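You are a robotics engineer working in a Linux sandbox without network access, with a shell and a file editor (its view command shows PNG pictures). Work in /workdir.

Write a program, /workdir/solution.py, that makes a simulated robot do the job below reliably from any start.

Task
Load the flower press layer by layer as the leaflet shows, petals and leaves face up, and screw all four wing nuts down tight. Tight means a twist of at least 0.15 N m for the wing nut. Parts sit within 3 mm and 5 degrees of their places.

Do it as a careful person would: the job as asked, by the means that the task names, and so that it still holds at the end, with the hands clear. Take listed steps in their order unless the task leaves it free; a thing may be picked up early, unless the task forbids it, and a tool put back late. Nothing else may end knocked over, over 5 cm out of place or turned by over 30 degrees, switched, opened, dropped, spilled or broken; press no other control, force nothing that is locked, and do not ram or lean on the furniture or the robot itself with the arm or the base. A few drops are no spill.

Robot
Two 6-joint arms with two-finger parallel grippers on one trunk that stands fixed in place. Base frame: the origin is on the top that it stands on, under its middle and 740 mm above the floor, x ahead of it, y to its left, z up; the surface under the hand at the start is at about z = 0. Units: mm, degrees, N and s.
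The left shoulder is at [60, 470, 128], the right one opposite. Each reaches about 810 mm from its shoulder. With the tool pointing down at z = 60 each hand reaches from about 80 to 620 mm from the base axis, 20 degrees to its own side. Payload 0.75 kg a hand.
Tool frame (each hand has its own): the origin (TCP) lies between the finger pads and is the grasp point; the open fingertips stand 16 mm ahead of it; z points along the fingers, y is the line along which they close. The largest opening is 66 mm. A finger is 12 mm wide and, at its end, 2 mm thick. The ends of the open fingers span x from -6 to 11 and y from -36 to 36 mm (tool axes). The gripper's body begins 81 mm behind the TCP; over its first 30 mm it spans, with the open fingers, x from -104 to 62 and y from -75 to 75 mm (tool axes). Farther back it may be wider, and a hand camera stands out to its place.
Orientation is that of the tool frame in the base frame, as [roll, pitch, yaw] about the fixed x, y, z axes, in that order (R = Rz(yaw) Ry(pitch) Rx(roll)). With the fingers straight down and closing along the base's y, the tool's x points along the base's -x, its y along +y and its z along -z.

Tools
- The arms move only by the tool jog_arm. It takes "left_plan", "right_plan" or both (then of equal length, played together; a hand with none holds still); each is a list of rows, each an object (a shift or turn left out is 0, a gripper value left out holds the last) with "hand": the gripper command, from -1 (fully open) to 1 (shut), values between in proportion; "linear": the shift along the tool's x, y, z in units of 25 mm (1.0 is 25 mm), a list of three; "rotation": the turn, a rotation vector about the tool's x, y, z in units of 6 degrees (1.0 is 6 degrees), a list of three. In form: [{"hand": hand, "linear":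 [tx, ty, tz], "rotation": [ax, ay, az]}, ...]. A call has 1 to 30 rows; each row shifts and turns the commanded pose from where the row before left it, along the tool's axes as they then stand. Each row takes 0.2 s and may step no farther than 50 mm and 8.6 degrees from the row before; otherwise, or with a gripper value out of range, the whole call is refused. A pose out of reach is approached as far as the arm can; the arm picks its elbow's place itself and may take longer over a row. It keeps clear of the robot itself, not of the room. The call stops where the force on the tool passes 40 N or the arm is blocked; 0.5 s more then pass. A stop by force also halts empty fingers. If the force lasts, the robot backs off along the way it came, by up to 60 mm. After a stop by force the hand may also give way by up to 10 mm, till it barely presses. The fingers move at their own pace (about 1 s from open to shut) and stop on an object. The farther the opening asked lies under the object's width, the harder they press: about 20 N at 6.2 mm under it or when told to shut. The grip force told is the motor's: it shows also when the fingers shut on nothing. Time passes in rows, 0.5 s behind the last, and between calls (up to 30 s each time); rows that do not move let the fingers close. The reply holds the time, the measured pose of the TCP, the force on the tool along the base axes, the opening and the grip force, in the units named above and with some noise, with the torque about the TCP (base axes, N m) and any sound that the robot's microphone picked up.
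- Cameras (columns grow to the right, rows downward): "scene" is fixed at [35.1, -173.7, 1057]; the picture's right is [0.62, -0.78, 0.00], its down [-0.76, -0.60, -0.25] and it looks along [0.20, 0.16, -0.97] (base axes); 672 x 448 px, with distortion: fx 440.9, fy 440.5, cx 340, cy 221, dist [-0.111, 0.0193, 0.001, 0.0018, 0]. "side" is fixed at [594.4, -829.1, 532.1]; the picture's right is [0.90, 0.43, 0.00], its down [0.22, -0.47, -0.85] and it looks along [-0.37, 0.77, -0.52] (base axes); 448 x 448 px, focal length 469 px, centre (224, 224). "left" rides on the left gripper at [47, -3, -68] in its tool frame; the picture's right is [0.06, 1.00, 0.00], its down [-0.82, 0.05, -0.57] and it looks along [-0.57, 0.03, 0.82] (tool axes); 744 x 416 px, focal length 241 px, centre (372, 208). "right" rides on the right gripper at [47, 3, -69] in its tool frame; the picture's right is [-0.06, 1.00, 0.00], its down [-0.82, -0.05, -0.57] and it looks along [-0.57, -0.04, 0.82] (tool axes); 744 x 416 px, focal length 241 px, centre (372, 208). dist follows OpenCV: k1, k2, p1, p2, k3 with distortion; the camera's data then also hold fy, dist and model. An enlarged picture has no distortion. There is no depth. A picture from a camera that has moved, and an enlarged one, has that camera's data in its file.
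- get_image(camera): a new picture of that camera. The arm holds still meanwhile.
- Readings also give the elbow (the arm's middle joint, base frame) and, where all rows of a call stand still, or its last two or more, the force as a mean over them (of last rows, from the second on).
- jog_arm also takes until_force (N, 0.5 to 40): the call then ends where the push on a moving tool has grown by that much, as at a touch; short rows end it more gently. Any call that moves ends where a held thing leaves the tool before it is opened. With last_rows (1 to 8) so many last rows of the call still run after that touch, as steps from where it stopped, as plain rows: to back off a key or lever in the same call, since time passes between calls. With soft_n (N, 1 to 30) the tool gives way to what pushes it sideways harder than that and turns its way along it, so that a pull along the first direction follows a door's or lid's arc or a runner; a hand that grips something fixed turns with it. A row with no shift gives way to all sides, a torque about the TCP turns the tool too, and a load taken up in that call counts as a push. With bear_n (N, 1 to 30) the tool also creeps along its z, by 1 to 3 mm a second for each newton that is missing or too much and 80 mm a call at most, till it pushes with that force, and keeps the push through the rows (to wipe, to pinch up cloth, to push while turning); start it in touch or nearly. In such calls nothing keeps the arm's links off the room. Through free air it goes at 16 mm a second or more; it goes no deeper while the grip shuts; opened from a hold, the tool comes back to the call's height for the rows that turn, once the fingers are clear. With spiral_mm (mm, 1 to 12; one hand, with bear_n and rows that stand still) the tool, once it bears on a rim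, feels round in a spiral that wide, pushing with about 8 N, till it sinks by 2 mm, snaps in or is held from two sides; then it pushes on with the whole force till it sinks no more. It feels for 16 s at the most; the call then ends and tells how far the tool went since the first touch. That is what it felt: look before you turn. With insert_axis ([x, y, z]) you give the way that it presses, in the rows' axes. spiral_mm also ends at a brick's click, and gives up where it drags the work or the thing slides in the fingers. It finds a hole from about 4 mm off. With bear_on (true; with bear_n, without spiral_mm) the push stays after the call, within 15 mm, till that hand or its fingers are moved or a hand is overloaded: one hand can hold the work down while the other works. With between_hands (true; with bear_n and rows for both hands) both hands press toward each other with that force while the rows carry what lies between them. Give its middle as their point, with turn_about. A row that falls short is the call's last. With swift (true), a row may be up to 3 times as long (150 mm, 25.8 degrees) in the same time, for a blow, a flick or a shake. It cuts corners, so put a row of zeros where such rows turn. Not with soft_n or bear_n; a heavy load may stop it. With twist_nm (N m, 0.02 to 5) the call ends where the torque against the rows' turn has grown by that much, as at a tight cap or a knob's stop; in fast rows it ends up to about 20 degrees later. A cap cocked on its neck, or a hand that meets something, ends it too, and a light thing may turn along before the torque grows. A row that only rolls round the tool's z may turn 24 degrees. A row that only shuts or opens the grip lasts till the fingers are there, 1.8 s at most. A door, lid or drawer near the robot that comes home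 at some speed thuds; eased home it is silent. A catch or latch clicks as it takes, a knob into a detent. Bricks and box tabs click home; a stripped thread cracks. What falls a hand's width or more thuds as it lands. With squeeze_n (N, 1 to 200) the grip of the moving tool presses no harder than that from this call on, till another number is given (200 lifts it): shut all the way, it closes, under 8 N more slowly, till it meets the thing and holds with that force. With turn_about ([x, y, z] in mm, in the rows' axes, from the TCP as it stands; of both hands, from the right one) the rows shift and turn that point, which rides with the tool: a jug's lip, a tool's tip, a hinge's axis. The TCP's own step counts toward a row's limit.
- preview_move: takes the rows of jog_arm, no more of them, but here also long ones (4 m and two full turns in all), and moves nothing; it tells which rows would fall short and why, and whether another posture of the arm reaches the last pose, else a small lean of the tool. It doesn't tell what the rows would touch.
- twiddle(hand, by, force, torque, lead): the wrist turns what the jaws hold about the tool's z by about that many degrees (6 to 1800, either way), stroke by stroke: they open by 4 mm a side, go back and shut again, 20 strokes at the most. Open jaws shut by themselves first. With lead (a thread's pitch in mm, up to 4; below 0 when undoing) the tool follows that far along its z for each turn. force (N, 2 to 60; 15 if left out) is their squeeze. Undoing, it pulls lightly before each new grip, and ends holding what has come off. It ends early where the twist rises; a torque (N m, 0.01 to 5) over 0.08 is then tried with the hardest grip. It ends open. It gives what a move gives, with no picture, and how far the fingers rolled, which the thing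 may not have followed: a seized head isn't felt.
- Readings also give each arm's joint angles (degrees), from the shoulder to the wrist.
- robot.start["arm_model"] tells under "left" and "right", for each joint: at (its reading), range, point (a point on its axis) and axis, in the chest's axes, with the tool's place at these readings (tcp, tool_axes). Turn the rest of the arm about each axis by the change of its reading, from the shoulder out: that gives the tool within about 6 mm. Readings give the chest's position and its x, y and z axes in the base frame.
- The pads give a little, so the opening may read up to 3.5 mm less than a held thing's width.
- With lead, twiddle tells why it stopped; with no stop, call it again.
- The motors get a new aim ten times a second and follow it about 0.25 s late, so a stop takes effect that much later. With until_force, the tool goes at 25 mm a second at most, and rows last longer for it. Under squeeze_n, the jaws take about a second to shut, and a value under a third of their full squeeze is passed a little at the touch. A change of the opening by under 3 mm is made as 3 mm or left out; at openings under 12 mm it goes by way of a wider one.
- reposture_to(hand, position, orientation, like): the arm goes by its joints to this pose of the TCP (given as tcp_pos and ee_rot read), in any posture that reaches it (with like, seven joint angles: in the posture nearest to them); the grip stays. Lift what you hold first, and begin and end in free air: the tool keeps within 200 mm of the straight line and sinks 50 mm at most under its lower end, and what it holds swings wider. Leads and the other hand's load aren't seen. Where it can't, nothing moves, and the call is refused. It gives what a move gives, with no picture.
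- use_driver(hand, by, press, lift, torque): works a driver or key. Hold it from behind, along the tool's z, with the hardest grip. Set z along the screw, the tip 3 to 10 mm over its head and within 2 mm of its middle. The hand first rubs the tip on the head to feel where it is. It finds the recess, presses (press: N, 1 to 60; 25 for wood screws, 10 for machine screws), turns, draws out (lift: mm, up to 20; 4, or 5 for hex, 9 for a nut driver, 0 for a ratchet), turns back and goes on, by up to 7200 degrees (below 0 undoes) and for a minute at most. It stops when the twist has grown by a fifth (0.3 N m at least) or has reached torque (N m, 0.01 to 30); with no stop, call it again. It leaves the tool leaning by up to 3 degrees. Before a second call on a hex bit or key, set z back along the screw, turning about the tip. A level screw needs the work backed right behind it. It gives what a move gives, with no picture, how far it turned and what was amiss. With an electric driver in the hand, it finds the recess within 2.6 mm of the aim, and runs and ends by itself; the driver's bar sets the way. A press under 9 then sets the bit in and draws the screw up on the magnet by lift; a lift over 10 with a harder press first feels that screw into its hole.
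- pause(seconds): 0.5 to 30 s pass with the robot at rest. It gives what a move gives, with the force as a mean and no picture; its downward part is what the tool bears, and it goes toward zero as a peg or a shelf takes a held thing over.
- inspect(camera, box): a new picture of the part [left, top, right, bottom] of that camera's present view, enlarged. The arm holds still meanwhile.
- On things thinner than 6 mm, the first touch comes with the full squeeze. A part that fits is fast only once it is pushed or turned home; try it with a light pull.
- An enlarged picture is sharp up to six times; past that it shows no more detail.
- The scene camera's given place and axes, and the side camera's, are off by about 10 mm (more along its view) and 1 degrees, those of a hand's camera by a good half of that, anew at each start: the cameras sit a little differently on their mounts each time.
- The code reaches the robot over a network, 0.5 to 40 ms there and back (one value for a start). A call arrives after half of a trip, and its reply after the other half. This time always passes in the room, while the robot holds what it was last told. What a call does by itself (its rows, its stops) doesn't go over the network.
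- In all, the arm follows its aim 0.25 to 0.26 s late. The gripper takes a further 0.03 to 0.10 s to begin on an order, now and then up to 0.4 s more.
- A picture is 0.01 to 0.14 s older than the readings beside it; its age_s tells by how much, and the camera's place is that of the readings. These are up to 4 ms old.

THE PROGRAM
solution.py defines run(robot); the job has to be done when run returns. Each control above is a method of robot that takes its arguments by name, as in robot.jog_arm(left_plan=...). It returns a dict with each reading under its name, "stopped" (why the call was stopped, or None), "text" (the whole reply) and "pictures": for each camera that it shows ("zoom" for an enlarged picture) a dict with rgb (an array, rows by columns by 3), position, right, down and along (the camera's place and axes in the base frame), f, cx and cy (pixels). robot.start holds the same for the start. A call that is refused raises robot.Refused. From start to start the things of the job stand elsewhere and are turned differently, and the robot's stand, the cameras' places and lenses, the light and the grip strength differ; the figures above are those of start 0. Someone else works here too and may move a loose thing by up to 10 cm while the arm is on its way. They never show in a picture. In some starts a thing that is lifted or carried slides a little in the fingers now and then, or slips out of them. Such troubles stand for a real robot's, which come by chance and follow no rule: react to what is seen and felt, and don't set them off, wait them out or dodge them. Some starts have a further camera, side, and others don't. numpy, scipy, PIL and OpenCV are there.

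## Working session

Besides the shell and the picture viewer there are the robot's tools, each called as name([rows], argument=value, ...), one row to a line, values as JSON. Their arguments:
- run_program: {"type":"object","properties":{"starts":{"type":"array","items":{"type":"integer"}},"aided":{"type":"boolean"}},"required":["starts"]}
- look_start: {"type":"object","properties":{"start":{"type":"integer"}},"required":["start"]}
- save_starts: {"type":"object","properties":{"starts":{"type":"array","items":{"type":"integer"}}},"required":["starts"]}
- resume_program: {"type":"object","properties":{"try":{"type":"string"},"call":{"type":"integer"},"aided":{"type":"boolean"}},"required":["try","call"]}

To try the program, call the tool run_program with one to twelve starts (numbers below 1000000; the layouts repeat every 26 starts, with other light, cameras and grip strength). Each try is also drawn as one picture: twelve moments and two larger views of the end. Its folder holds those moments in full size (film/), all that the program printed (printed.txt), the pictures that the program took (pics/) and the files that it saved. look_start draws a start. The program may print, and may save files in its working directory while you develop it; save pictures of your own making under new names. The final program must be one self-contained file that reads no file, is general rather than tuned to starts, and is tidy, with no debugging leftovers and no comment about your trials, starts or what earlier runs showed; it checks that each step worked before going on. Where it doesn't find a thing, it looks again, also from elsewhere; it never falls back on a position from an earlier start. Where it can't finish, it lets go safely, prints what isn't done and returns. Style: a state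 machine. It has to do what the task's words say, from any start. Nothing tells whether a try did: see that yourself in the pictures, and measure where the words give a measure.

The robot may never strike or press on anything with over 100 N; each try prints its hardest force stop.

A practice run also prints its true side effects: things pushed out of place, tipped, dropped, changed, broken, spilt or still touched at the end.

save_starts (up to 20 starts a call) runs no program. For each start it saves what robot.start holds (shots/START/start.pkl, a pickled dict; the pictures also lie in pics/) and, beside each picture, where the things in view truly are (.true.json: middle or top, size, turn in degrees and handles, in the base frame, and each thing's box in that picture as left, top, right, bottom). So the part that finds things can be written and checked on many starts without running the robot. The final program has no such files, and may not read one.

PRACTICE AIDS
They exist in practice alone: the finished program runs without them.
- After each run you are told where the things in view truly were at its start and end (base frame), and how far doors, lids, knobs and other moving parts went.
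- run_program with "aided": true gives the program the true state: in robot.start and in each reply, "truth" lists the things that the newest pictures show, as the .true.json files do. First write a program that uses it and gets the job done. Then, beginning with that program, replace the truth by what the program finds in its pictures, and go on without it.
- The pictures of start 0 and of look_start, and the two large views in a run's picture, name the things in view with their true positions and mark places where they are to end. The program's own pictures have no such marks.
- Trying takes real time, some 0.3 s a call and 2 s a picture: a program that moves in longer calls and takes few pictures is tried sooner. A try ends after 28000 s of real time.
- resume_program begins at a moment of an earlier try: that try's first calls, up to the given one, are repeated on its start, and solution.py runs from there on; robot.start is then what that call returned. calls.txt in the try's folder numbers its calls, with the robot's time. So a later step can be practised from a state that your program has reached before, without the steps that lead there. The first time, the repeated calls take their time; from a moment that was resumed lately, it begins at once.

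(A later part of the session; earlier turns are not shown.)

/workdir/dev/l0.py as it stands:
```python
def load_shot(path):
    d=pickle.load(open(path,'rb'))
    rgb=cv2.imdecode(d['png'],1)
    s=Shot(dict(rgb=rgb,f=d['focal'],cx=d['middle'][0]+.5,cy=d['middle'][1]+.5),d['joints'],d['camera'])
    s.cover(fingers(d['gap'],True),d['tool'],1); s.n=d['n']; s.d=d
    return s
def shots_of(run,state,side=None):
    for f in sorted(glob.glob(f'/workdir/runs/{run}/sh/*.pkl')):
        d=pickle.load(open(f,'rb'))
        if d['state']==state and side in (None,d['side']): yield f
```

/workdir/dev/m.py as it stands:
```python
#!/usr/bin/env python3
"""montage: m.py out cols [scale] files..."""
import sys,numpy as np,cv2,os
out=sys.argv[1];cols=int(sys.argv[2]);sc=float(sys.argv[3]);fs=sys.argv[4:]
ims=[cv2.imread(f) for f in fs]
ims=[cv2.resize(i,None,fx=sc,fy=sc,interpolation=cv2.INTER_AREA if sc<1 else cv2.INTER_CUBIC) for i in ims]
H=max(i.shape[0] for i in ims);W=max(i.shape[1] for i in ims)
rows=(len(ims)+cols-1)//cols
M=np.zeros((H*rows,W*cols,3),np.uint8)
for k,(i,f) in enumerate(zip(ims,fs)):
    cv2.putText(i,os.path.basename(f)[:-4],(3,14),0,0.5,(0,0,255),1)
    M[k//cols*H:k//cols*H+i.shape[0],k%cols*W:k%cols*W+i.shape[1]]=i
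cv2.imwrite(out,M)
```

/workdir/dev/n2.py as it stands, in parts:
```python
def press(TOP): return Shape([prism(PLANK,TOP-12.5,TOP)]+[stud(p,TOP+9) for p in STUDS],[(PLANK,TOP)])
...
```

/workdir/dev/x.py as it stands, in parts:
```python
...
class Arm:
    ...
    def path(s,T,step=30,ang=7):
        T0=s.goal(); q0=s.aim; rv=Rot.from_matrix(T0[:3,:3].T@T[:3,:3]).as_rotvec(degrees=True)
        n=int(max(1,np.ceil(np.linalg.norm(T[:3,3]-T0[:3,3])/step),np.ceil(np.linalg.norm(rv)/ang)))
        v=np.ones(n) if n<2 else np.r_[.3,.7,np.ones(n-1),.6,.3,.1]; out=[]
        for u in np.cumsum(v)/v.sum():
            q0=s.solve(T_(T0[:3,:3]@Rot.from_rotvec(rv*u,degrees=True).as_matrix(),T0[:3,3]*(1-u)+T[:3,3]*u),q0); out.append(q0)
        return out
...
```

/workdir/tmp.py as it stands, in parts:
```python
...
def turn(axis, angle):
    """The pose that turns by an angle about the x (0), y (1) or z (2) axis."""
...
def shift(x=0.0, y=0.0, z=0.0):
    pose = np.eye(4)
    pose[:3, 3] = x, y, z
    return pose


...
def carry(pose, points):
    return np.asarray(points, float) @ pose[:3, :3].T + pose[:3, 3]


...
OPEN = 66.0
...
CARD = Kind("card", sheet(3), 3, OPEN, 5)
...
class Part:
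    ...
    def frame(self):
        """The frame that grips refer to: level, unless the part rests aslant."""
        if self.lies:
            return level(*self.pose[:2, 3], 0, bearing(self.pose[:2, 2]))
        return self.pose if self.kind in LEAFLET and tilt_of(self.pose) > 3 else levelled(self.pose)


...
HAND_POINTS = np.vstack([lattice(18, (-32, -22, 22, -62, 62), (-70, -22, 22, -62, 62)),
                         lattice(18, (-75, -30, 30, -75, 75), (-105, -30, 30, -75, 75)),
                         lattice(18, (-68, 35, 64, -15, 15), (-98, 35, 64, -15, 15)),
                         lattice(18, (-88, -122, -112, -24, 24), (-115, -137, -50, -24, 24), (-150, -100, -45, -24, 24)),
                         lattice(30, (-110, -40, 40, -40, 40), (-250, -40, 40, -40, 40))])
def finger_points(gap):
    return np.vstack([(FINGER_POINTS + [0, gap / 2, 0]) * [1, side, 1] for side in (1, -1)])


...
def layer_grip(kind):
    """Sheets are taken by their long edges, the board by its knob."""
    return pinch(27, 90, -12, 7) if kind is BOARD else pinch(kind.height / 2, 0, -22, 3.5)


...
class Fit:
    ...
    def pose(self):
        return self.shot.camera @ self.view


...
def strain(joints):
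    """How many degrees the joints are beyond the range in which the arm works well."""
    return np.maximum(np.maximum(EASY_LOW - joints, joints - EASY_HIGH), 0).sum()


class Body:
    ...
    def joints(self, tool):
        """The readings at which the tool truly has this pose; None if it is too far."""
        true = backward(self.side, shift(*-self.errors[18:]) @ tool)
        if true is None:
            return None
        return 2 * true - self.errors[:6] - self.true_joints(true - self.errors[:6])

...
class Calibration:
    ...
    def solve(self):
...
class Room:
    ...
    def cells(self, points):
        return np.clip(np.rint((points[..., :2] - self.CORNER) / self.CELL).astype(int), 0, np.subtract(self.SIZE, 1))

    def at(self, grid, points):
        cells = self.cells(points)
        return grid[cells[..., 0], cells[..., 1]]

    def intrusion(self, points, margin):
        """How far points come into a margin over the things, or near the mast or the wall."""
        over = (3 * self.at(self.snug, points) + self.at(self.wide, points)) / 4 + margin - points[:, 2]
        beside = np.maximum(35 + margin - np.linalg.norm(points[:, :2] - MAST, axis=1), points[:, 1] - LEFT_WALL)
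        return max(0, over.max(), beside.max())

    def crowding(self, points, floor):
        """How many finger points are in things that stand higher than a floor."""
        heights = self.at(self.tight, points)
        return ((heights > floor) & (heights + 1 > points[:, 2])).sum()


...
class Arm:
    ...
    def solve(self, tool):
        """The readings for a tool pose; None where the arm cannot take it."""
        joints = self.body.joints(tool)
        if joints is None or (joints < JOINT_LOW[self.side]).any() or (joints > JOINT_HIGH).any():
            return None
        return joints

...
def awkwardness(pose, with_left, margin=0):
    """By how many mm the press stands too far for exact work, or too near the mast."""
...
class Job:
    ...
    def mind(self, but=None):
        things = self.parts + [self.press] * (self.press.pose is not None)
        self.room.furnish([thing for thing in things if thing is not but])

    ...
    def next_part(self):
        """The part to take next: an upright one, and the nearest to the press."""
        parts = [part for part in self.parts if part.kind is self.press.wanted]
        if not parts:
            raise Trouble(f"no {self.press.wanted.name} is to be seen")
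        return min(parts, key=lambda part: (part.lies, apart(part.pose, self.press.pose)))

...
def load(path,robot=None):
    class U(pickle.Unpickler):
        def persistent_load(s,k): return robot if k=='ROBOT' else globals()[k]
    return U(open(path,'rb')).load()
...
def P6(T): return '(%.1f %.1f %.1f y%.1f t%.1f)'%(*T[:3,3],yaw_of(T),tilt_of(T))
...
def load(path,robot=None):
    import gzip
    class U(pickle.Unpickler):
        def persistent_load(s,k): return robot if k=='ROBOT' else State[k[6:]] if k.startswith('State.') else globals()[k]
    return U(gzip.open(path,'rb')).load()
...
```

run_program(starts=[0,1,2,3,5,7], aided=true)

```text
start 0: the program ran to its end; ended at 808 s after 442 calls; force stops 0; side effects: none; picture: runs/045_start0/film.png
truly, at the start (base frame, mm): press base middle [299.0, -99.0, 37.0], turned -4.0 degrees; press card middle [181.0, 56.0, 18.0], turned 9.0 degrees; blotter middle [338.0, 177.0, 17.0], turned 9.0 degrees; press card middle [165.0, 144.0, 18.0], turned 11.0 degrees; blotter middle [305.0, 354.0, 17.0], turned 12.0 degrees; press card middle [148.0, 233.0, 18.0], turned 12.0 degrees; blotter middle [354.0, 88.0, 17.0], turned 12.0 degrees; press card middle [132.0, 321.0, 18.0], turned 9.0 degrees; press pad middle [321.0, 265.0, 19.0], turned 11.0 degrees; top board middle [465.0, -259.0, 19.0], turned -82.0 degrees; collar middle [464.0, -47.0, 5.0], turned -123.0 degrees; collar middle [186.0, -185.0, 5.0], turned -80.0 degrees; collar middle [292.0, -318.0, 5.0], turned -16.0 degrees; collar middle [274.0, -276.0, 5.0], turned -7.0 degrees; wing nut middle [129.0, -61.0, 7.0], turned 88.0 degrees; wing nut middle [191.0, -244.0, 7.0], turned -99.0 degrees
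truly, at the end (base frame, mm): press base middle [274.0, -67.0, 37.0], turned -23.0 degrees; press card middle [275.0, -65.0, 23.0], turned 157.0 degrees; blotter middle [274.0, -65.0, 26.0], turned 157.0 degrees; press card middle [274.0, -66.0, 28.0], turned 157.0 degrees; blotter middle [275.0, -65.0, 31.0], turned 158.0 degrees; press card middle [274.0, -64.0, 33.0], turned 158.0 degrees; blotter middle [275.0, -66.0, 36.0], turned 157.0 degrees; press card middle [132.0, 321.0, 18.0], turned 9.0 degrees; press pad middle [321.0, 265.0, 19.0], turned 11.0 degrees; top board middle [465.0, -259.0, 19.0], turned -82.0 degrees; collar middle [464.0, -47.0, 5.0], turned -123.0 degrees; collar middle [186.0, -185.0, 5.0], turned -80.0 degrees; collar middle [292.0, -318.0, 5.0], turned -16.0 degrees; collar middle [274.0, -276.0, 5.0], turned -7.0 degrees; wing nut middle [129.0, -61.0, 7.0], turned 88.0 degrees; wing nut middle [191.0, -244.0, 7.0], turned -99.0 degrees
[352] LAY_LAYER: there is no room for the hand
[374] LAY_LAYER: there is no room for the hand
[397] LAY_LAYER: there is no room for the hand
[419] LAY_LAYER: no card is to be seen
[442] LAY_LAYER: there is no room for the hand
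stop at RECOVER 442 807.7
calls 442 time 807.7

start 1: the program ran to its end; ended at 1902 s after 1108 calls; force stops 0; side effects: none; picture: runs/045_start1/film.png
truly, at the start (base frame, mm): press base middle [395.0, -29.0, 37.0], turned 19.0 degrees; press card middle [262.0, 114.0, 18.0], turned 1.0 degrees; blotter middle [434.0, 212.0, 17.0], turned 1.0 degrees; press card middle [258.0, 204.0, 18.0], turned 3.0 degrees; blotter middle [426.0, 392.0, 17.0], turned 4.0 degrees; press card middle [254.0, 293.0, 18.0], turned 4.0 degrees; blotter middle [438.0, 122.0, 17.0], turned 4.0 degrees; press card middle [250.0, 383.0, 18.0], turned 1.0 degrees; press pad middle [430.0, 302.0, 19.0], turned 3.0 degrees; top board middle [453.0, -173.0, 19.0], turned -6.0 degrees; collar middle [196.0, -58.0, 5.0], turned 78.0 degrees; collar middle [225.0, -109.0, 5.0], turned 68.0 degrees; collar middle [334.0, -150.0, 5.0], turned 116.0 degrees; collar middle [200.0, -364.0, 5.0], turned -113.0 degrees; wing nut middle [178.0, -125.0, 7.0], turned -161.0 degrees; wing nut middle [335.0, -209.0, 7.0], turned -30.0 degrees
truly, at the end (base frame, mm): press base middle [261.0, -37.0, 37.0], turned -39.0 degrees; press card middle [262.0, -36.0, 23.0], turned 141.0 degrees; blotter middle [262.0, -35.0, 26.0], turned -39.0 degrees; press card middle [263.0, -35.0, 28.0], turned 141.0 degrees; blotter middle [262.0, -35.0, 31.0], turned 141.0 degrees; press card middle [262.0, -36.0, 33.0], turned 141.0 degrees; blotter middle [260.0, -35.0, 36.0], turned -38.0 degrees; press card middle [260.0, -35.0, 39.0], turned 141.0 degrees; press pad middle [260.0, -36.0, 43.0], turned 141.0 degrees; top board middle [261.0, -36.0, 64.0], turned 141.0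 degrees; collar middle [328.0, -54.0, 61.0], turned -61.0 degrees; collar middle [231.0, 25.0, 63.0], turned 153.0 degrees; collar middle [292.0, -97.0, 61.0], turned -41.0 degrees; collar middle [196.0, -19.0, 63.0], turned -70.0 degrees; wing nut middle [162.0, -173.0, 6.0], turned 50.0 degrees; wing nut middle [292.0, -97.0, 75.0], turned -105.0 degrees
[483] SET_COLLAR: the collar is not where it was
[669] FETCH_PART: the wing nut has not stayed where it was put
   [835] jog_arm stopped: stopped in row 5 (right hand): the torque grew by the amount asked; the commanded pose is now the measured one
[877] START_NUT: the press is not where it was
   [973] jog_arm stopped: stopped in row 9 (right hand): the torque grew by the amount asked; the commanded pose is now the measured one
   [1081] jog_arm stopped: stopped in row 6 (right hand): the torque grew by the amount asked; the commanded pose is now the measured one
[1084] CHOOSE: no wing nut is to be seen
[1108] CHOOSE: no wing nut is to be seen
stop at RECOVER 1108 1901.5
calls 1108 time 1901.5

start 2: the program ran to its end; ended at 1104 s after 684 calls; force stops 0; side effects: none; picture: runs/045_start2/film.png
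truly, at the start (base frame, mm): press base middle [304.0, 70.0, 37.0], turned -169.0 degrees; press card middle [243.0, 240.0, 18.0], turned -8.0 degrees; blotter middle [428.0, 308.0, 17.0], turned -8.0 degrees; press card middle [254.0, 329.0, 18.0], turned -7.0 degrees; blotter middle [450.0, 487.0, 17.0], turned -5.0 degrees; press card middle [265.0, 419.0, 18.0], turned -5.0 degrees; blotter middle [418.0, 219.0, 17.0], turned -5.0 degrees; press card middle [276.0, 508.0, 18.0], turned -8.0 degrees; press pad middle [439.0, 397.0, 19.0], turned -7.0 degrees; top board middle [425.0, -143.0, 19.0], turned 145.0 degrees; collar middle [187.0, -258.0, 5.0], turned 115.0 degrees; collar middle [476.0, -27.0, 5.0], turned 87.0 degrees; collar middle [328.0, -366.0, 5.0], turned 156.0 degrees; collar middle [70.0, -188.0, 5.0], turned -84.0 degrees; wing nut middle [113.0, -12.0, 7.0], turned -163.0 degrees; wing nut middle [287.0, -109.0, 7.0], turned 163.0 degrees
truly, at the end (base frame, mm): press base middle [179.0, -38.0, 37.0], turned -94.0 degrees; press card middle [180.0, -37.0, 23.0], turned 85.0 degrees; blotter middle [180.0, -37.0, 26.0], turned -95.0 degrees; press card middle [180.0, -38.0, 28.0], turned 85.0 degrees; blotter middle [181.0, -38.0, 31.0], turned 86.0 degrees; press card middle [180.0, -38.0, 33.0], turned 85.0 degrees; blotter middle [180.0, -37.0, 35.0], turned -95.0 degrees; press card middle [178.0, -36.0, 38.0], turned 85.0 degrees; press pad middle [179.0, -38.0, 42.0], turned 86.0 degrees; top board middle [180.0, -38.0, 63.0], turned 86.0 degrees; collar middle [148.0, -98.0, 61.0], turned -169.0 degrees; collar middle [155.0, 25.0, 61.0], turned -154.0 degrees; collar middle [204.0, -101.0, 61.0], turned -135.0 degrees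; collar middle [211.0, 22.0, 61.0], turned -179.0 degrees; wing nut middle [113.0, -12.0, 7.0], turned -163.0 degrees; wing nut middle [287.0, -109.0, 7.0], turned 163.0 degrees
[241] LAY_LAYER: there is no room for the hand
[262] LAY_LAYER: there is no room for the hand
[284] LAY_LAYER: there is no room for the hand
[658] FETCH_PART: there is no room for the hand
[684] FETCH_PART: there is no room for the hand
stop at RECOVER 684 1103.7
calls 684 time 1103.7

start 3: the program ran to its end; ended at 1723 s after 1055 calls; force stops 0; side effects: none; picture: runs/045_start3/film.png
truly, at the start (base frame, mm): press base middle [374.0, -107.0, 37.0], turned 107.0 degrees; press card middle [187.0, 94.0, 18.0], turned -10.0 degrees; blotter middle [374.0, 157.0, 17.0], turned -10.0 degrees; press card middle [200.0, 183.0, 18.0], turned -9.0 degrees; blotter middle [401.0, 335.0, 17.0], turned -7.0 degrees; press card middle [213.0, 272.0, 18.0], turned -7.0 degrees; blotter middle [361.0, 68.0, 17.0], turned -7.0 degrees; press card middle [227.0, 361.0, 18.0], turned -10.0 degrees; press pad middle [388.0, 246.0, 19.0], turned -9.0 degrees; top board middle [453.0, -347.0, 19.0], turned 162.0 degrees; collar middle [488.0, -90.0, 5.0], turned 101.0 degrees; collar middle [276.0, -132.0, 5.0], turned -32.0 degrees; collar middle [167.0, -192.0, 5.0], turned 78.0 degrees; collar middle [148.0, -149.0, 5.0], turned 5.0 degrees; wing nut middle [213.0, -257.0, 7.0], turned 65.0 degrees; wing nut middle [261.0, -193.0, 7.0], turned 161.0 degrees
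truly, at the end (base frame, mm): press base middle [248.0, -61.0, 37.0], turned 142.0 degrees; press card middle [248.0, -61.0, 24.0], turned 141.0 degrees; blotter middle [249.0, -61.0, 26.0], turned -39.0 degrees; press card middle [248.0, -61.0, 29.0], turned 142.0 degrees; blotter middle [248.0, -61.0, 31.0], turned 141.0 degrees; press card middle [249.0, -62.0, 34.0], turned 142.0 degrees; blotter middle [249.0, -61.0, 36.0], turned -39.0 degrees; press card middle [249.0, -60.0, 39.0], turned 141.0 degrees; press pad middle [249.0, -60.0, 43.0], turned -39.0 degrees; top board middle [248.0, -61.0, 64.0], turned -38.0 degrees; collar middle [313.0, -77.0, 62.0], turned 170.0 degrees; collar middle [181.0, -45.0, 61.0], turned -132.0 degrees; collar middle [280.0, -121.0, 63.0], turned 119.0 degrees; collar middle [217.0, 0.0, 60.0], turned 75.0 degrees; wing nut middle [216.0, -1.0, 74.0], turned -120.0 degrees; wing nut middle [286.0, -232.0, 6.0], turned 91.0 degrees
[610] FETCH_PART: the wing nut has not stayed where it was put
   [739] jog_arm stopped: stopped in row 9 (right hand): the torque grew by the amount asked; the commanded pose is now the measured one
   [837] jog_arm stopped: stopped in row 12 (right hand): the torque grew by the amount asked; the commanded pose is now the measured one
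   [944] jog_arm stopped: stopped in row 5 (right hand): the torque grew by the amount asked; the commanded pose is now the measured one
[947] CHOOSE: no wing nut is to be seen
[977] CHOOSE: no wing nut is to be seen
[1001] CHOOSE: no wing nut is to be seen
[1055] CHOOSE: no wing nut is to be seen
stop at RECOVER 1055 1723.0
calls 1055 time 1723.0

start 5: the program ran to its end; ended at 451 s after 265 calls; force stops 0; side effects: none; picture: runs/045_start5/film.png
truly, at the start (base frame, mm): press base middle [443.0, -244.0, 37.0], turned 3.0 degrees; press card middle [193.0, 207.0, 18.0], turned -16.0 degrees; blotter middle [386.0, 249.0, 17.0], turned -16.0 degrees; press card middle [216.0, 294.0, 18.0], turned -15.0 degrees; blotter middle [432.0, 423.0, 17.0], turned -13.0 degrees; press card middle [239.0, 381.0, 18.0], turned -13.0 degrees; blotter middle [363.0, 162.0, 17.0], turned -13.0 degrees; press card middle [262.0, 468.0, 18.0], turned -16.0 degrees; press pad middle [409.0, 336.0, 19.0], turned -15.0 degrees; top board middle [429.0, -409.0, 19.0], turned -156.0 degrees; collar middle [417.0, -157.0, 5.0], turned -44.0 degrees; collar middle [274.0, 35.0, 5.0], turned -128.0 degrees; collar middle [350.0, 2.0, 5.0], turned -132.0 degrees; collar middle [293.0, -238.0, 5.0], turned 154.0 degrees; wing nut middle [415.0, -94.0, 7.0], turned 150.0 degrees; wing nut middle [273.0, -196.0, 7.0], turned -178.0 degrees
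truly, at the end (base frame, mm): press base middle [226.0, -84.0, 37.0], turned -68.0 degrees; press card middle [193.0, 207.0, 18.0], turned -16.0 degrees; blotter middle [386.0, 249.0, 17.0], turned -16.0 degrees; press card middle [216.0, 294.0, 18.0], turned -15.0 degrees; blotter middle [432.0, 423.0, 17.0], turned -13.0 degrees; press card middle [239.0, 381.0, 18.0], turned -13.0 degrees; blotter middle [363.0, 162.0, 17.0], turned -13.0 degrees; press card middle [262.0, 468.0, 18.0], turned -16.0 degrees; press pad middle [409.0, 336.0, 19.0], turned -15.0 degrees; top board middle [429.0, -409.0, 19.0], turned -156.0 degrees; collar middle [417.0, -157.0, 5.0], turned -44.0 degrees; collar middle [274.0, 35.0, 5.0], turned -128.0 degrees; collar middle [350.0, 2.0, 5.0], turned -132.0 degrees; collar middle [130.0, -221.0, 5.0], turned 155.0 degrees; wing nut middle [415.0, -94.0, 7.0], turned 150.0 degrees; wing nut middle [292.0, -337.0, 10.0], turned -170.0 degrees
[201] SIGHT_PRESS: there is no room for the hand
[217] SIGHT_PRESS: there is no room for the hand
[233] SIGHT_PRESS: there is no room for the hand
[249] SIGHT_PRESS: there is no room for the hand
[265] SIGHT_PRESS: there is no room for the hand
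stop at RECOVER 265 450.6
calls 265 time 450.6

start 7: the program ran to its end; ended at 422 s after 252 calls; force stops 0; side effects: none; picture: runs/045_start7/film.png
truly, at the start (base frame, mm): press base middle [127.0, -61.0, 37.0], turned 102.0 degrees; press card middle [252.0, 125.0, 18.0], turned 2.0 degrees; blotter middle [422.0, 225.0, 17.0], turned 2.0 degrees; press card middle [246.0, 215.0, 18.0], turned 4.0 degrees; blotter middle [411.0, 405.0, 17.0], turned 5.0 degrees; press card middle [240.0, 304.0, 18.0], turned 5.0 degrees; blotter middle [427.0, 136.0, 17.0], turned 5.0 degrees; press card middle [235.0, 394.0, 18.0], turned 2.0 degrees; press pad middle [416.0, 315.0, 19.0], turned 4.0 degrees; top board middle [435.0, -305.0, 19.0], turned -127.0 degrees; collar middle [270.0, -387.0, 5.0], turned 34.0 degrees; collar middle [265.0, -440.0, 5.0], turned -133.0 degrees; collar middle [305.0, -120.0, 5.0], turned 145.0 degrees; collar middle [455.0, -117.0, 5.0], turned 174.0 degrees; wing nut middle [151.0, -217.0, 7.0], turned 41.0 degrees; wing nut middle [233.0, -246.0, 7.0], turned 21.0 degrees
truly, at the end (base frame, mm): press base middle [209.0, -64.0, 37.0], turned 103.0 degrees; press card middle [252.0, 125.0, 18.0], turned 2.0 degrees; blotter middle [422.0, 225.0, 17.0], turned 2.0 degrees; press card middle [246.0, 215.0, 18.0], turned 4.0 degrees; blotter middle [411.0, 405.0, 17.0], turned 5.0 degrees; press card middle [240.0, 304.0, 18.0], turned 5.0 degrees; blotter middle [427.0, 136.0, 17.0], turned 5.0 degrees; press card middle [235.0, 394.0, 18.0], turned 2.0 degrees; press pad middle [416.0, 315.0, 19.0], turned 4.0 degrees; top board middle [435.0, -305.0, 19.0], turned -127.0 degrees; collar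 middle [270.0, -387.0, 5.0], turned 34.0 degrees; collar middle [265.0, -440.0, 5.0], turned -133.0 degrees; collar middle [305.0, -120.0, 5.0], turned 145.0 degrees; collar middle [455.0, -117.0, 5.0], turned 174.0 degrees; wing nut middle [151.0, -217.0, 7.0], turned 41.0 degrees; wing nut middle [233.0, -246.0, 7.0], turned 21.0 degrees
[188] SIGHT_PRESS: there is no room for the hand
[204] SIGHT_PRESS: there is no room for the hand
[220] SIGHT_PRESS: there is no room for the hand
[236] SIGHT_PRESS: there is no room for the hand
[252] SIGHT_PRESS: there is no room for the hand
stop at RECOVER 252 422.2
calls 252 time 422.2
```

```bash
cd /workdir; cat src/d_kin.py | sed -n 1,75p; cat > dev/room.py <<'E'
def room_img(job,pts=None,scale=1.5):
    r=job.room; h=r.tight
    im=cv2.applyColorMap(np.clip(h*2.5,0,255).astype(np.uint8),cv2.COLORMAP_VIRIDIS)
    if pts is not None:
        for p in pts:
            c=r.cells(p); bad=r.at(r.snug,p[None])[0]+4>p[2]
            if bad or np.random.rand()<.3: im[c[0],c[1]]=(0,0,255) if bad else (255,255,255)
    im=im[20:320,100:580][::-1,::-1]
    return cv2.resize(im,None,fx=scale,fy=scale,interpolation=cv2.INTER_NEAREST)
def terms(arm,tool,gap=OPEN,floor=0):
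    j=arm.solve(tool)
    if j is None: return 'unreachable %s'%(arm.body.joints(tool))
    return 'strain %.0f intr %.1f crowd %d joints %s'%(strain(j),arm.room.intrusion(carry(tool,HAND_POINTS),4),arm.room.crowding(carry(tool,finger_points(gap)),floor),np.rint(j))
def st(run,n): 
    job=load(glob.glob(f'/workdir/runs/{run}/st/{n:04d}_*')[0]); job.mind(); return job
def last_before(run,n,name):
    return max(int(os.path.basename(f)[:4]) for f in glob.glob(f'/workdir/runs/{run}/st/*_{name}.pkl') if int(os.path.basename(f)[:4])<=n)
E
cat > dev/t1.py <<'E'
ims=[]
for run,n in (('045_start5',201),('045_start7',188)):
    job=load(f'/workdir/runs/{run}/st/{last_before(run,n,"SIGHT_PRESS"):04d}_SIGHT_PRESS.pkl'); job.mind(); print(run,P6(job.press.pose),job.drags_left,awkwardness(job.press.pose,True))
    P=[]
    for flip in (0,180):
        t=job.press.pose@turn(2,flip)@shift(z=job.press.top+2)@layer_grip(CARD); print(terms(job.left,t,floor=93)); P+=list(carry(t,HAND_POINTS))
    ims.append(room_img(job,P))
for run,n in (('045_start0',352),('045_start2',241)):
    job=load(f'/workdir/runs/{run}/st/{last_before(run,n,"LAY_LAYER"):04d}_LAY_LAYER.pkl'); job.mind(); part=job.next_part(); job.mind(part); print(run,part.kind.name,P6(part.pose),P6(job.press.pose))
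    P=[]
    for flip in (0,180):
        t=part.frame@turn(2,flip)@layer_grip(CARD); print(terms(job.left,t,floor=25)); P+=list(carry(t,HAND_POINTS))
    ims.append(room_img(job,P))
cv2.imwrite('v/a.jpg',np.vstack([np.hstack(ims[:2]),np.hstack(ims[2:])]))
E
cat solution.py dev/l0.py dev/room.py dev/t1.py > tmp.py && python3 tmp.py | cut -c1-200
```

```text
# ---------------------------------------------------------------------------
# The arms' kinematics, and their calibration on the press base and the fingers
# ---------------------------------------------------------------------------
SHOULDERS = {"left": np.array([60, 470, 128.1]), "right": np.array([60, -470, 128.1])}
SENSES = {"left": np.array([-1, 1, 1, -1, 1, -1]), "right": np.ones(6)}
JOINT_AXES = (2, 1, 1, 0, 1, 0)
LINKS = (np.eye(4), shift(60, 0, 300) @ turn(1, -90), shift(300), np.eye(4), np.eye(4), shift(199.8) @ turn(1, 90))
JOINT_LOW = {"left": np.array([-170, -20, 30, -130, 25, -166]), "right": np.array([-170, -40, 30, -130, 25, -166])}
JOINT_HIGH = np.array([170, 66, 156, 130, 122, 166])
EASY_LOW = np.array([-170, -15, 62, -60, 38, -150])
EASY_HIGH = np.array([170, 50, 146, 60, 108, 150])


def forward(side, joints):
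    """The tool's pose, and the twist (base frame) that a degree of each joint gives."""
    pose = shift(*SHOULDERS[side])
    axes, points = np.empty((6, 3)), np.empty((6, 3))
    for k, (axis, sense, link) in enumerate(zip(JOINT_AXES, SENSES[side], LINKS)):
        axes[k], points[k] = pose[:3, axis] * sense * DEG, pose[:3, 3]
        pose = pose @ turn(axis, joints[k] * sense) @ link
    return pose, np.hstack([np.cross(points, axes), axes]).T


def backward(side, tool):
    """The joint angles for a tool pose, with the elbow up; None if it is too far."""
    wrist = tool[:3, 3] - 199.8 * tool[:3, 2] - SHOULDERS[side]
    upper, fore, far = np.hypot(60, 300), 300, np.linalg.norm(wrist)
    if not 50 < far < upper + fore:
        return None
    offset = np.arctan2(60, 300) / DEG
    waist = np.arctan2(wrist[1], wrist[0]) / DEG
    lift = np.arccos((upper ** 2 + far ** 2 - fore ** 2) / (2 * upper * far)) + np.arcsin(wrist[2] / far)
    shoulder = 90 - lift / DEG - offset
    elbow = np.arccos((far ** 2 - upper ** 2 - fore ** 2) / (2 * upper * fore)) / DEG + offset
    rest = (turn(1, 90 - shoulder - elbow) @ turn(2, -waist) @ tool @ turn(1, -90))[:3, :3]
    roll = np.arctan2(rest[1, 0], -rest[2, 0]) / DEG
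    pitch = np.arccos(np.clip(rest[0, 0], -1, 1)) / DEG
    twist = np.arctan2(rest[0, 1], rest[0, 2]) / DEG
    return np.array([waist, shoulder, elbow, roll, pitch, twist]) * SENSES[side]


def strain(joints):
    """How many degrees the joints are beyond the range in which the arm works well."""
    return np.maximum(np.maximum(EASY_LOW - joints, joints - EASY_HIGH), 0).sum()


class Body:
    """How an arm truly stands for its joint readings. The errors are those of
    the joints' zeros (6), of their sag (6), of the camera's mount (6) and of
    the arm's foot (3)."""

    SPREAD = np.r_[2, 2, 2, 5, 5, 5, 0.01, 0.4, 0.4, 0.6, 0.6, 0.01, 5, 5, 5, [0.6 * DEG] * 3, 1.5, 1.5, 1]

    def __init__(self, side, given_mount):
        self.side, self.given_mount = side, given_mount
        self.errors = np.zeros(21)

    @property
    def mount(self):
        return self.given_mount @ from_twist(self.errors[12:18])

    def levers(self, joints):
        tool, twists = forward(self.side, joints)
        weight = carry(tool, [0, 0, -100])
        return -(twists[2] + np.cross(twists[3:].T, weight)[:, 2]) / DEG / 500

    def true_joints(self, joints):
        return joints + self.errors[:6] + self.errors[6:12] * self.levers(joints)

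    def tool(self, joints):
        return shift(*self.errors[18:]) @ forward(self.side, self.true_joints(joints))[0]

    def joints(self, tool):
045_start5 (224.6 -81.1 0.0 y-68.9 t0.0) 8 0
unreachable None
unreachable [  71.71   33.8    80.45    2.32   45.78 -170.98]
045_start7 (207.0 -63.5 0.0 y102.7 t0.0) 8 0
unreachable [ 73.    30.11  86.77   4.78  41.24 177.88]
unreachable None
045_start0 card (133.3 322.9 15.8 y8.3 t0.0) (271.6 -66.4 -0.3 y-23.3 t0.0)
strain 2 intr 138.7 crowd 0 joints [ 39. -11. 148.  24.  61.  36.]
unreachable [ 91.46 -20.37 156.19 -23.49  53.56 -59.75]
045_start2 green blotter (445.1 487.9 16.3 y174.9 t0.0) (178.6 -37.6 0.3 y86.6 t0.0)
unreachable [ -4.68   5.6  128.31   9.19  23.86 163.46]
strain 0 intr 107.1 crowd 0 joints [-1. 31. 87. -2. 83. -5.]
```

View /workdir/v/a.jpg

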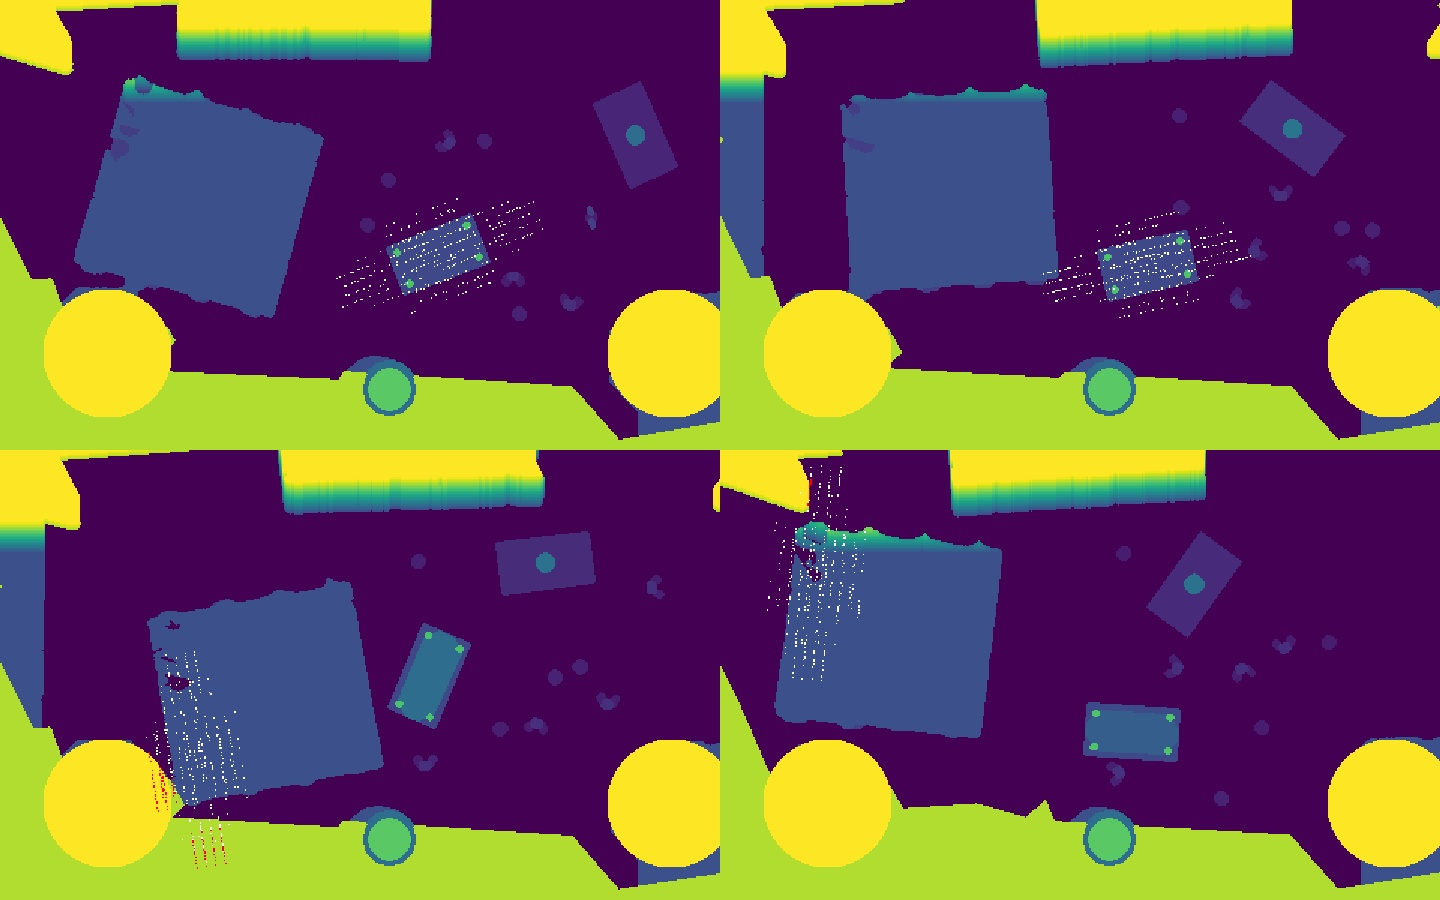

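```bash
cd /workdir && R=runs/045_start1; grep -n -B8 'TROUBLE' $R/trace.txt | cut -c1-120 | head -40; grep parts $R/trace.txt | tail -4 | cut -c1-330; echo; R=runs/045_start3; grep -n -B7 'TROUBLE' $R/trace.txt | cut -c1-120 | head -9; grep parts $R/trace.txt | tail -6 | cut -c1-330; awk '/^\[947/,/^\[977/' $R/trace.txt | cut -c1-120 | head -20
```

```text
200-    [469] check_load top_board s=0.97 n=466 (269.1 -50.6 63.0 y-27.2 t0.1) 
201-    [471] lay_layer press s=0.64 n=89 (268.0 -50.5 0.3 y-27.2 t0.2) 
202-[472 794s] == SIGHT_PRESS right L8 C0 N0 (268.1 -50.5 -0.2 y-27.2 t0.0)
203-    [475] sight_press top_board s=0.98 n=539 (268.7 -50.5 43.5 y-27.2 t0.3) 
204-    [476] sight press s=0.91 n=316 (268.7 -50.7 -0.3 y-27.2 t0.2) 
205-[476 796s] == SET_COLLAR right L9 C0 N0 (268.7 -50.4 -0.3 y-27.2 t0.0)
206-    [480] pick collar s=0.87 n=239 (340.8 -153.0 1.0 y0.0 t0.3) 
207-    [483] pick collar s=0.27 n=343 (339.8 -156.2 1.2 y0.0 t0.2) 
208:[483 808s] !! TROUBLE the collar is not where it was
--
272-    [644] set_collar collar s=0.92 n=319 (200.1 -47.5 56.6 y-27.1 t0.4) 
273-[644 1038s] == FETCH_PART right L9 C4 N0 (269.0 -50.7 -0.1 y-27.1 t0.0)
274-    [649] pick wing_nut s=0.90 n=167 (188.1 -135.8 7.6 y-161.7 t93.0) 
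275-    [654] pick wing_nut s=0.95 n=228 (188.2 -136.3 6.9 y-160.8 t93.3) 
276-    [659] check_load wing_nut s=0.91 n=157 (186.2 -142.0 16.7 y-161.7 t94.7) 
277-    [664] check_load wing_nut s=0.94 n=156 (157.3 -164.6 34.9 y49.1 t94.3) 
278-    [669] fit_small_part collar s=0.58 n=75 (165.8 -168.9 8.7 y-40.9 t90.3) 
279-    [669] fit_small_part wing_nut s=0.48 n=138 (166.9 -172.9 -0.1 y-13.8 t0.0) 
280:[669 1084s] !! TROUBLE the wing nut has not stayed where it was put
--
329-    [859] fit_small_part collar s=0.33 n=317 (332.2 -297.3 -1.1 y-0.0 t0.1) 
330-    [859] fit_small_part wing_nut s=0.99 n=304 (335.0 -300.2 0.5 y11.1 t0.0) 
331-[859 1432s] == START_NUT right L9 C4 N1 (269.0 -50.6 0.1 y-27.3 t0.0)
332-    [861] pick wing_nut s=0.87 n=139 (334.4 -300.8 0.5 y10.4 t0.1) 
333-    [867] pick wing_nut s=0.86 n=181 (334.5 -300.9 0.0 y11.2 t0.2) 
334-    [872] check_load wing_nut s=0.95 n=131 (333.4 -304.1 12.1 y10.8 t2.0) 
335-    [876] check_load wing_nut s=0.88 n=123 (227.3 0.5 118.9 y-158.0 t1.8) 
336-    [877] sight press s=0.23 n=255 (269.7 -45.7 0.6 y-26.2 t0.2) 
337:[877 1468s] !! TROUBLE the press is not where it was
--
381-    [1015] sight press s=0.88 n=275 (269.8 -38.9 0.2 y-39.0 t0.3) 
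382-    [1016] spot_stud stud s=0.87 n=18 (334.8 -55.5 0.2 y-39.0 t0.0) 
383-    [1017] check_load wing_nut s=0.95 n=132 (337.0 -56.1 107.7 y-169.0 t0.7) 
384-    [1026] start_nut wing_nut s=0.95 n=149 (334.8 -55.8 70.4 y92.2 t0.2) 
385-[1027 1736s] == RUN_DOWN right L9 C4 N3 (270.1 -38.7 0.2 y-39.0 t0.0)
386-    [1032] sight press s=0.71 n=254 (269.8 -38.7 0.2 y-38.9 t0.9) 
387-    [1033] reach_nut wing_nut s=0.98 n=162 (334.9 -55.9 71.0 y92.2 t0.2) 
388-    [1038] reach_nut wing_nut s=0.98 n=193 (334.5 -56.3 71.5 y92.2 t0.3) 
389:[1084 1870s] !! TROUBLE no wing nut is to be seen
--
[513 843s] parts collar(205.2 -366.6 0.2 y-0.0 t0.1) collar(220.3 -192.7 0.1 y0.0 t0.1) collar(255.7 -184.5 0.4 y-0.0 t0.1) wing nut(266.1 -345.2 7.2 y0.2 t88.8) wing nut(346.6 -204.1 6.9 y-30.4 t90.4) wing nut(342.3 -321.8 7.1 y-97.1 t89.8) collar(128.0 -156.3 -0.1 y-0.0 t0.1) wing nut(189.0 -136.2 6.9 y-161.1 t90.1)
[696 1120s] parts wing nut(266.5 -345.5 7.2 y0.2 t89.0) wing nut(346.9 -204.3 6.8 y-30.5 t90.1) wing nut(342.7 -321.9 7.1 y-97.1 t89.8)
[913 1520s] parts wing nut(266.2 -345.3 7.1 y0.3 t88.8) wing nut(338.9 -299.8 -0.1 y10.3 t0.2)
[1108 1902s] parts

257-[590 952s] == FETCH_PART right L9 C4 N0 (257.2 -61.6 0.8 y141.8 t0.0)
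258-    [594] pick wing_nut s=0.81 n=160 (262.5 -204.1 6.3 y160.1 t88.2) 
259-    [596] pick wing_nut s=0.87 n=239 (262.6 -203.7 6.8 y159.7 t88.7) 
260-    [601] check_load wing_nut s=0.98 n=171 (261.0 -206.3 19.3 y160.3 t90.4) 
261-    [605] check_load wing_nut s=0.91 n=194 (276.2 -233.5 38.5 y92.1 t88.9) 
262-    [610] fit_small_part collar s=0.46 n=173 (290.3 -231.4 8.6 y-82.7 t88.9) 
263-    [610] fit_small_part wing_nut s=0.48 n=164 (277.5 -233.6 7.0 y90.1 t90.2) 
264:[610 979s] !! TROUBLE the wing nut has not stayed where it was put
--
[145 255s] parts wing nut(207.9 -255.9 6.9 y64.0 t90.4) wing nut(262.6 -205.0 6.9 y159.9 t90.5) wing nut(280.8 -365.3 6.9 y160.7 t90.2) collar(302.4 -258.9 0.3 y-0.0 t0.1) collar(495.2 -96.2 -0.1 y-0.0 t0.0) top board(456.5 -353.1 -1.7 y161.0 t0.0) wing nut(140.3 -263.1 6.7 y-36.8 t90.2) collar(153.0 -149.8 0.6 y-0.0 t0.0) colla
[158 281s] parts card(192.8 90.1 17.9 y169.2 t0.0) card(207.8 178.9 15.8 y170.5 t0.0) card(222.4 267.5 15.7 y172.0 t0.0) white blotter(364.3 65.0 18.2 y172.0 t0.0) pink blotter(379.6 152.9 16.8 y169.2 t0.0) pad(396.3 242.2 15.7 y170.6 t0.0) green blotter(409.3 331.9 15.5 y172.4 t0.0) card(233.3 358.9 16.1 y169.3 t0.0)
[638 1012s] parts wing nut(208.4 -256.0 6.8 y64.0 t90.7) wing nut(281.4 -365.2 7.0 y160.8 t90.2) wing nut(140.6 -263.1 6.6 y-37.2 t90.9) collar(291.1 -233.0 9.0 y-91.9 t89.5)
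[977 1639s] parts collar(291.3 -233.2 8.9 y-91.1 t90.0)
[1001 1667s] parts
[1055 1723s] parts collar(286.2 -240.2 9.1 y166.7 t86.5)
[947 1606s] !! TROUBLE no wing nut is to be seen
[947 1606s] == RECOVER right L9 C4 N3 (256.1 -62.9 2.0 y141.4 t0.0)
[949 1608s] == FIND_PRESS right L9 C4 N3 (256.1 -62.9 2.0 y141.4 t0.0)
    [953] find_press press s=0.72 n=393 (255.7 -62.5 0.2 y140.9 t0.6) 
    [954] find_press press s=0.13 n=436 (296.7 -95.8 0.0 y141.0 t0.4) 
    [955] find_press press s=0.35 n=352 (325.9 59.5 1.1 y170.4 t0.4) 
    [958] find_press press s=0.85 n=341 (256.3 -62.8 -0.2 y141.0 t0.3) 
[958 1615s] == SURVEY right L9 C4 N3 (256.4 -62.8 0.0 y141.0 t0.0)
    [961] fit_small_part collar s=0.54 n=58 (282.4 -233.3 9.0 y100.9 t91.0) 
    [961] fit_small_part wing_nut s=0.43 n=105 (289.4 -233.0 0.0 y76.8 t0.0) 
    [972] fit_small_part collar s=0.54 n=61 (283.2 -237.6 9.0 y73.1 t89.4) 
    [972] fit_small_part wing_nut s=0.51 n=128 (280.7 -234.3 7.2 y83.4 t95.7) 
    [977] fit_small_part collar s=0.63 n=98 (291.3 -233.2 8.9 y-91.1 t90.0) 
    [977] fit_small_part wing_nut s=0.55 n=73 (285.9 -235.5 0.0 y0.5 t0.0) 
[977 1639s] parts collar(291.3 -233.2 8.9 y-91.1 t90.0)
```

```bash
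cd /workdir && A=runs/045_start1/ov; B=runs/045_start3/ov; python3 dev/m.py v/a.jpg 3 0.6 $A/0480* $A/0483* $A/0664* $A/0669_w* $A/0876* $A/0877* $B/0605* $B/0610_w* $B/0977_w*; awk '$1>=480 && $1<=483' runs/045_start1/log.txt | cut -c1-170; awk '$1>=665 && $1<=669' runs/045_start1/log.txt | cut -c1-170;  awk '$1>=872 && $1<=877' runs/045_start1/log.txt | cut -c1-170
```

```text
480 inspect 802.9 right 0 {}      
481 jog_arm 805.2 right 9 {} [332.7, -148.7, 36.5] [49.1, 21.3, 0.0, 98.6, 1.4, 60.9, -53.9] [0.2, 0.5, 3.4] [-0.13, 0.15, -0.01] 38.0 0.1
482 jog_arm 807.5 right 9 {} [333.5, -150.1, 36.2] [48.9, 21.4, 0.0, 98.6, 1.4, 61.2, -54.3] [1.3, 0.4, 3.3] [-0.08, 0.16, -0.04] 38.0 0.1
483 inspect 807.5 right 0 {}      
665 jog_arm 1080.0 right 9 {} [158.9, -175.8, 34.6] [78.4, 8.1, 0.0, 120.7, -12.6, 59.8, -51.5] [0.7, 0.6, 4.3] [-0.2, 0.08, -0.07] 32.2 6.5
666 jog_arm 1081.7 right 6 {} [159.9, -175.7, 17.8] [78.4, 10.3, 0.0, 121.7, -13.5, 56.7, -50.6] [1.2, 1.0, 3.5] [-0.2, 0.07, -0.09] 32.2 6.8
667 jog_arm 1082.6 right 1 {} [159.8, -176.1, 17.1] [78.4, 10.5, 0.0, 121.7, -13.5, 56.7, -50.6] [-0.3, -1.4, 2.6] [0.18, -0.06, 0.07] 50.2 0.0
668 jog_arm 1084.3 right 6 {} [153.6, -174.6, 51.6] [79.6, 7.3, 0.0, 118.0, -12.2, 65.3, -51.6] [0.8, 0.8, -5.8] [0.17, -0.03, 0.11] 50.2 0.1
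669 inspect 1084.3 right 0 {}      
872 inspect 1456.1 right 0 {}      
873 jog_arm 1458.0 right 6 {} [326.6, -302.0, 116.3] [31.4, -2.3, 0.0, 114.7, 1.4, 70.4, 22.3] [0.5, 0.0, -4.9] [0.13, -0.14, -0.05] 12.8 10.6
874 jog_arm 1462.7 right 21 {} [319.5, -146.8, 140.9] [50.6, 13.6, 0.0, 89.0, 1.2, 79.4, -54.2] [-4.8, -7.2, -1.5] [-0.14, 0.01, -0.02] 12.8 11.4
875 jog_arm 1467.8 right 23 {} [224.9, -0.4, 135.5] [70.2, 31.0, 0.0, 62.8, 1.1, 88.3, -130.9] [-3.4, -12.2, -3.0] [0.18, -0.15, -0.04] 12.8 11.3
876 inspect 1467.8 right 0 {}      
877 inspect 1467.8 right 0 {}      
```

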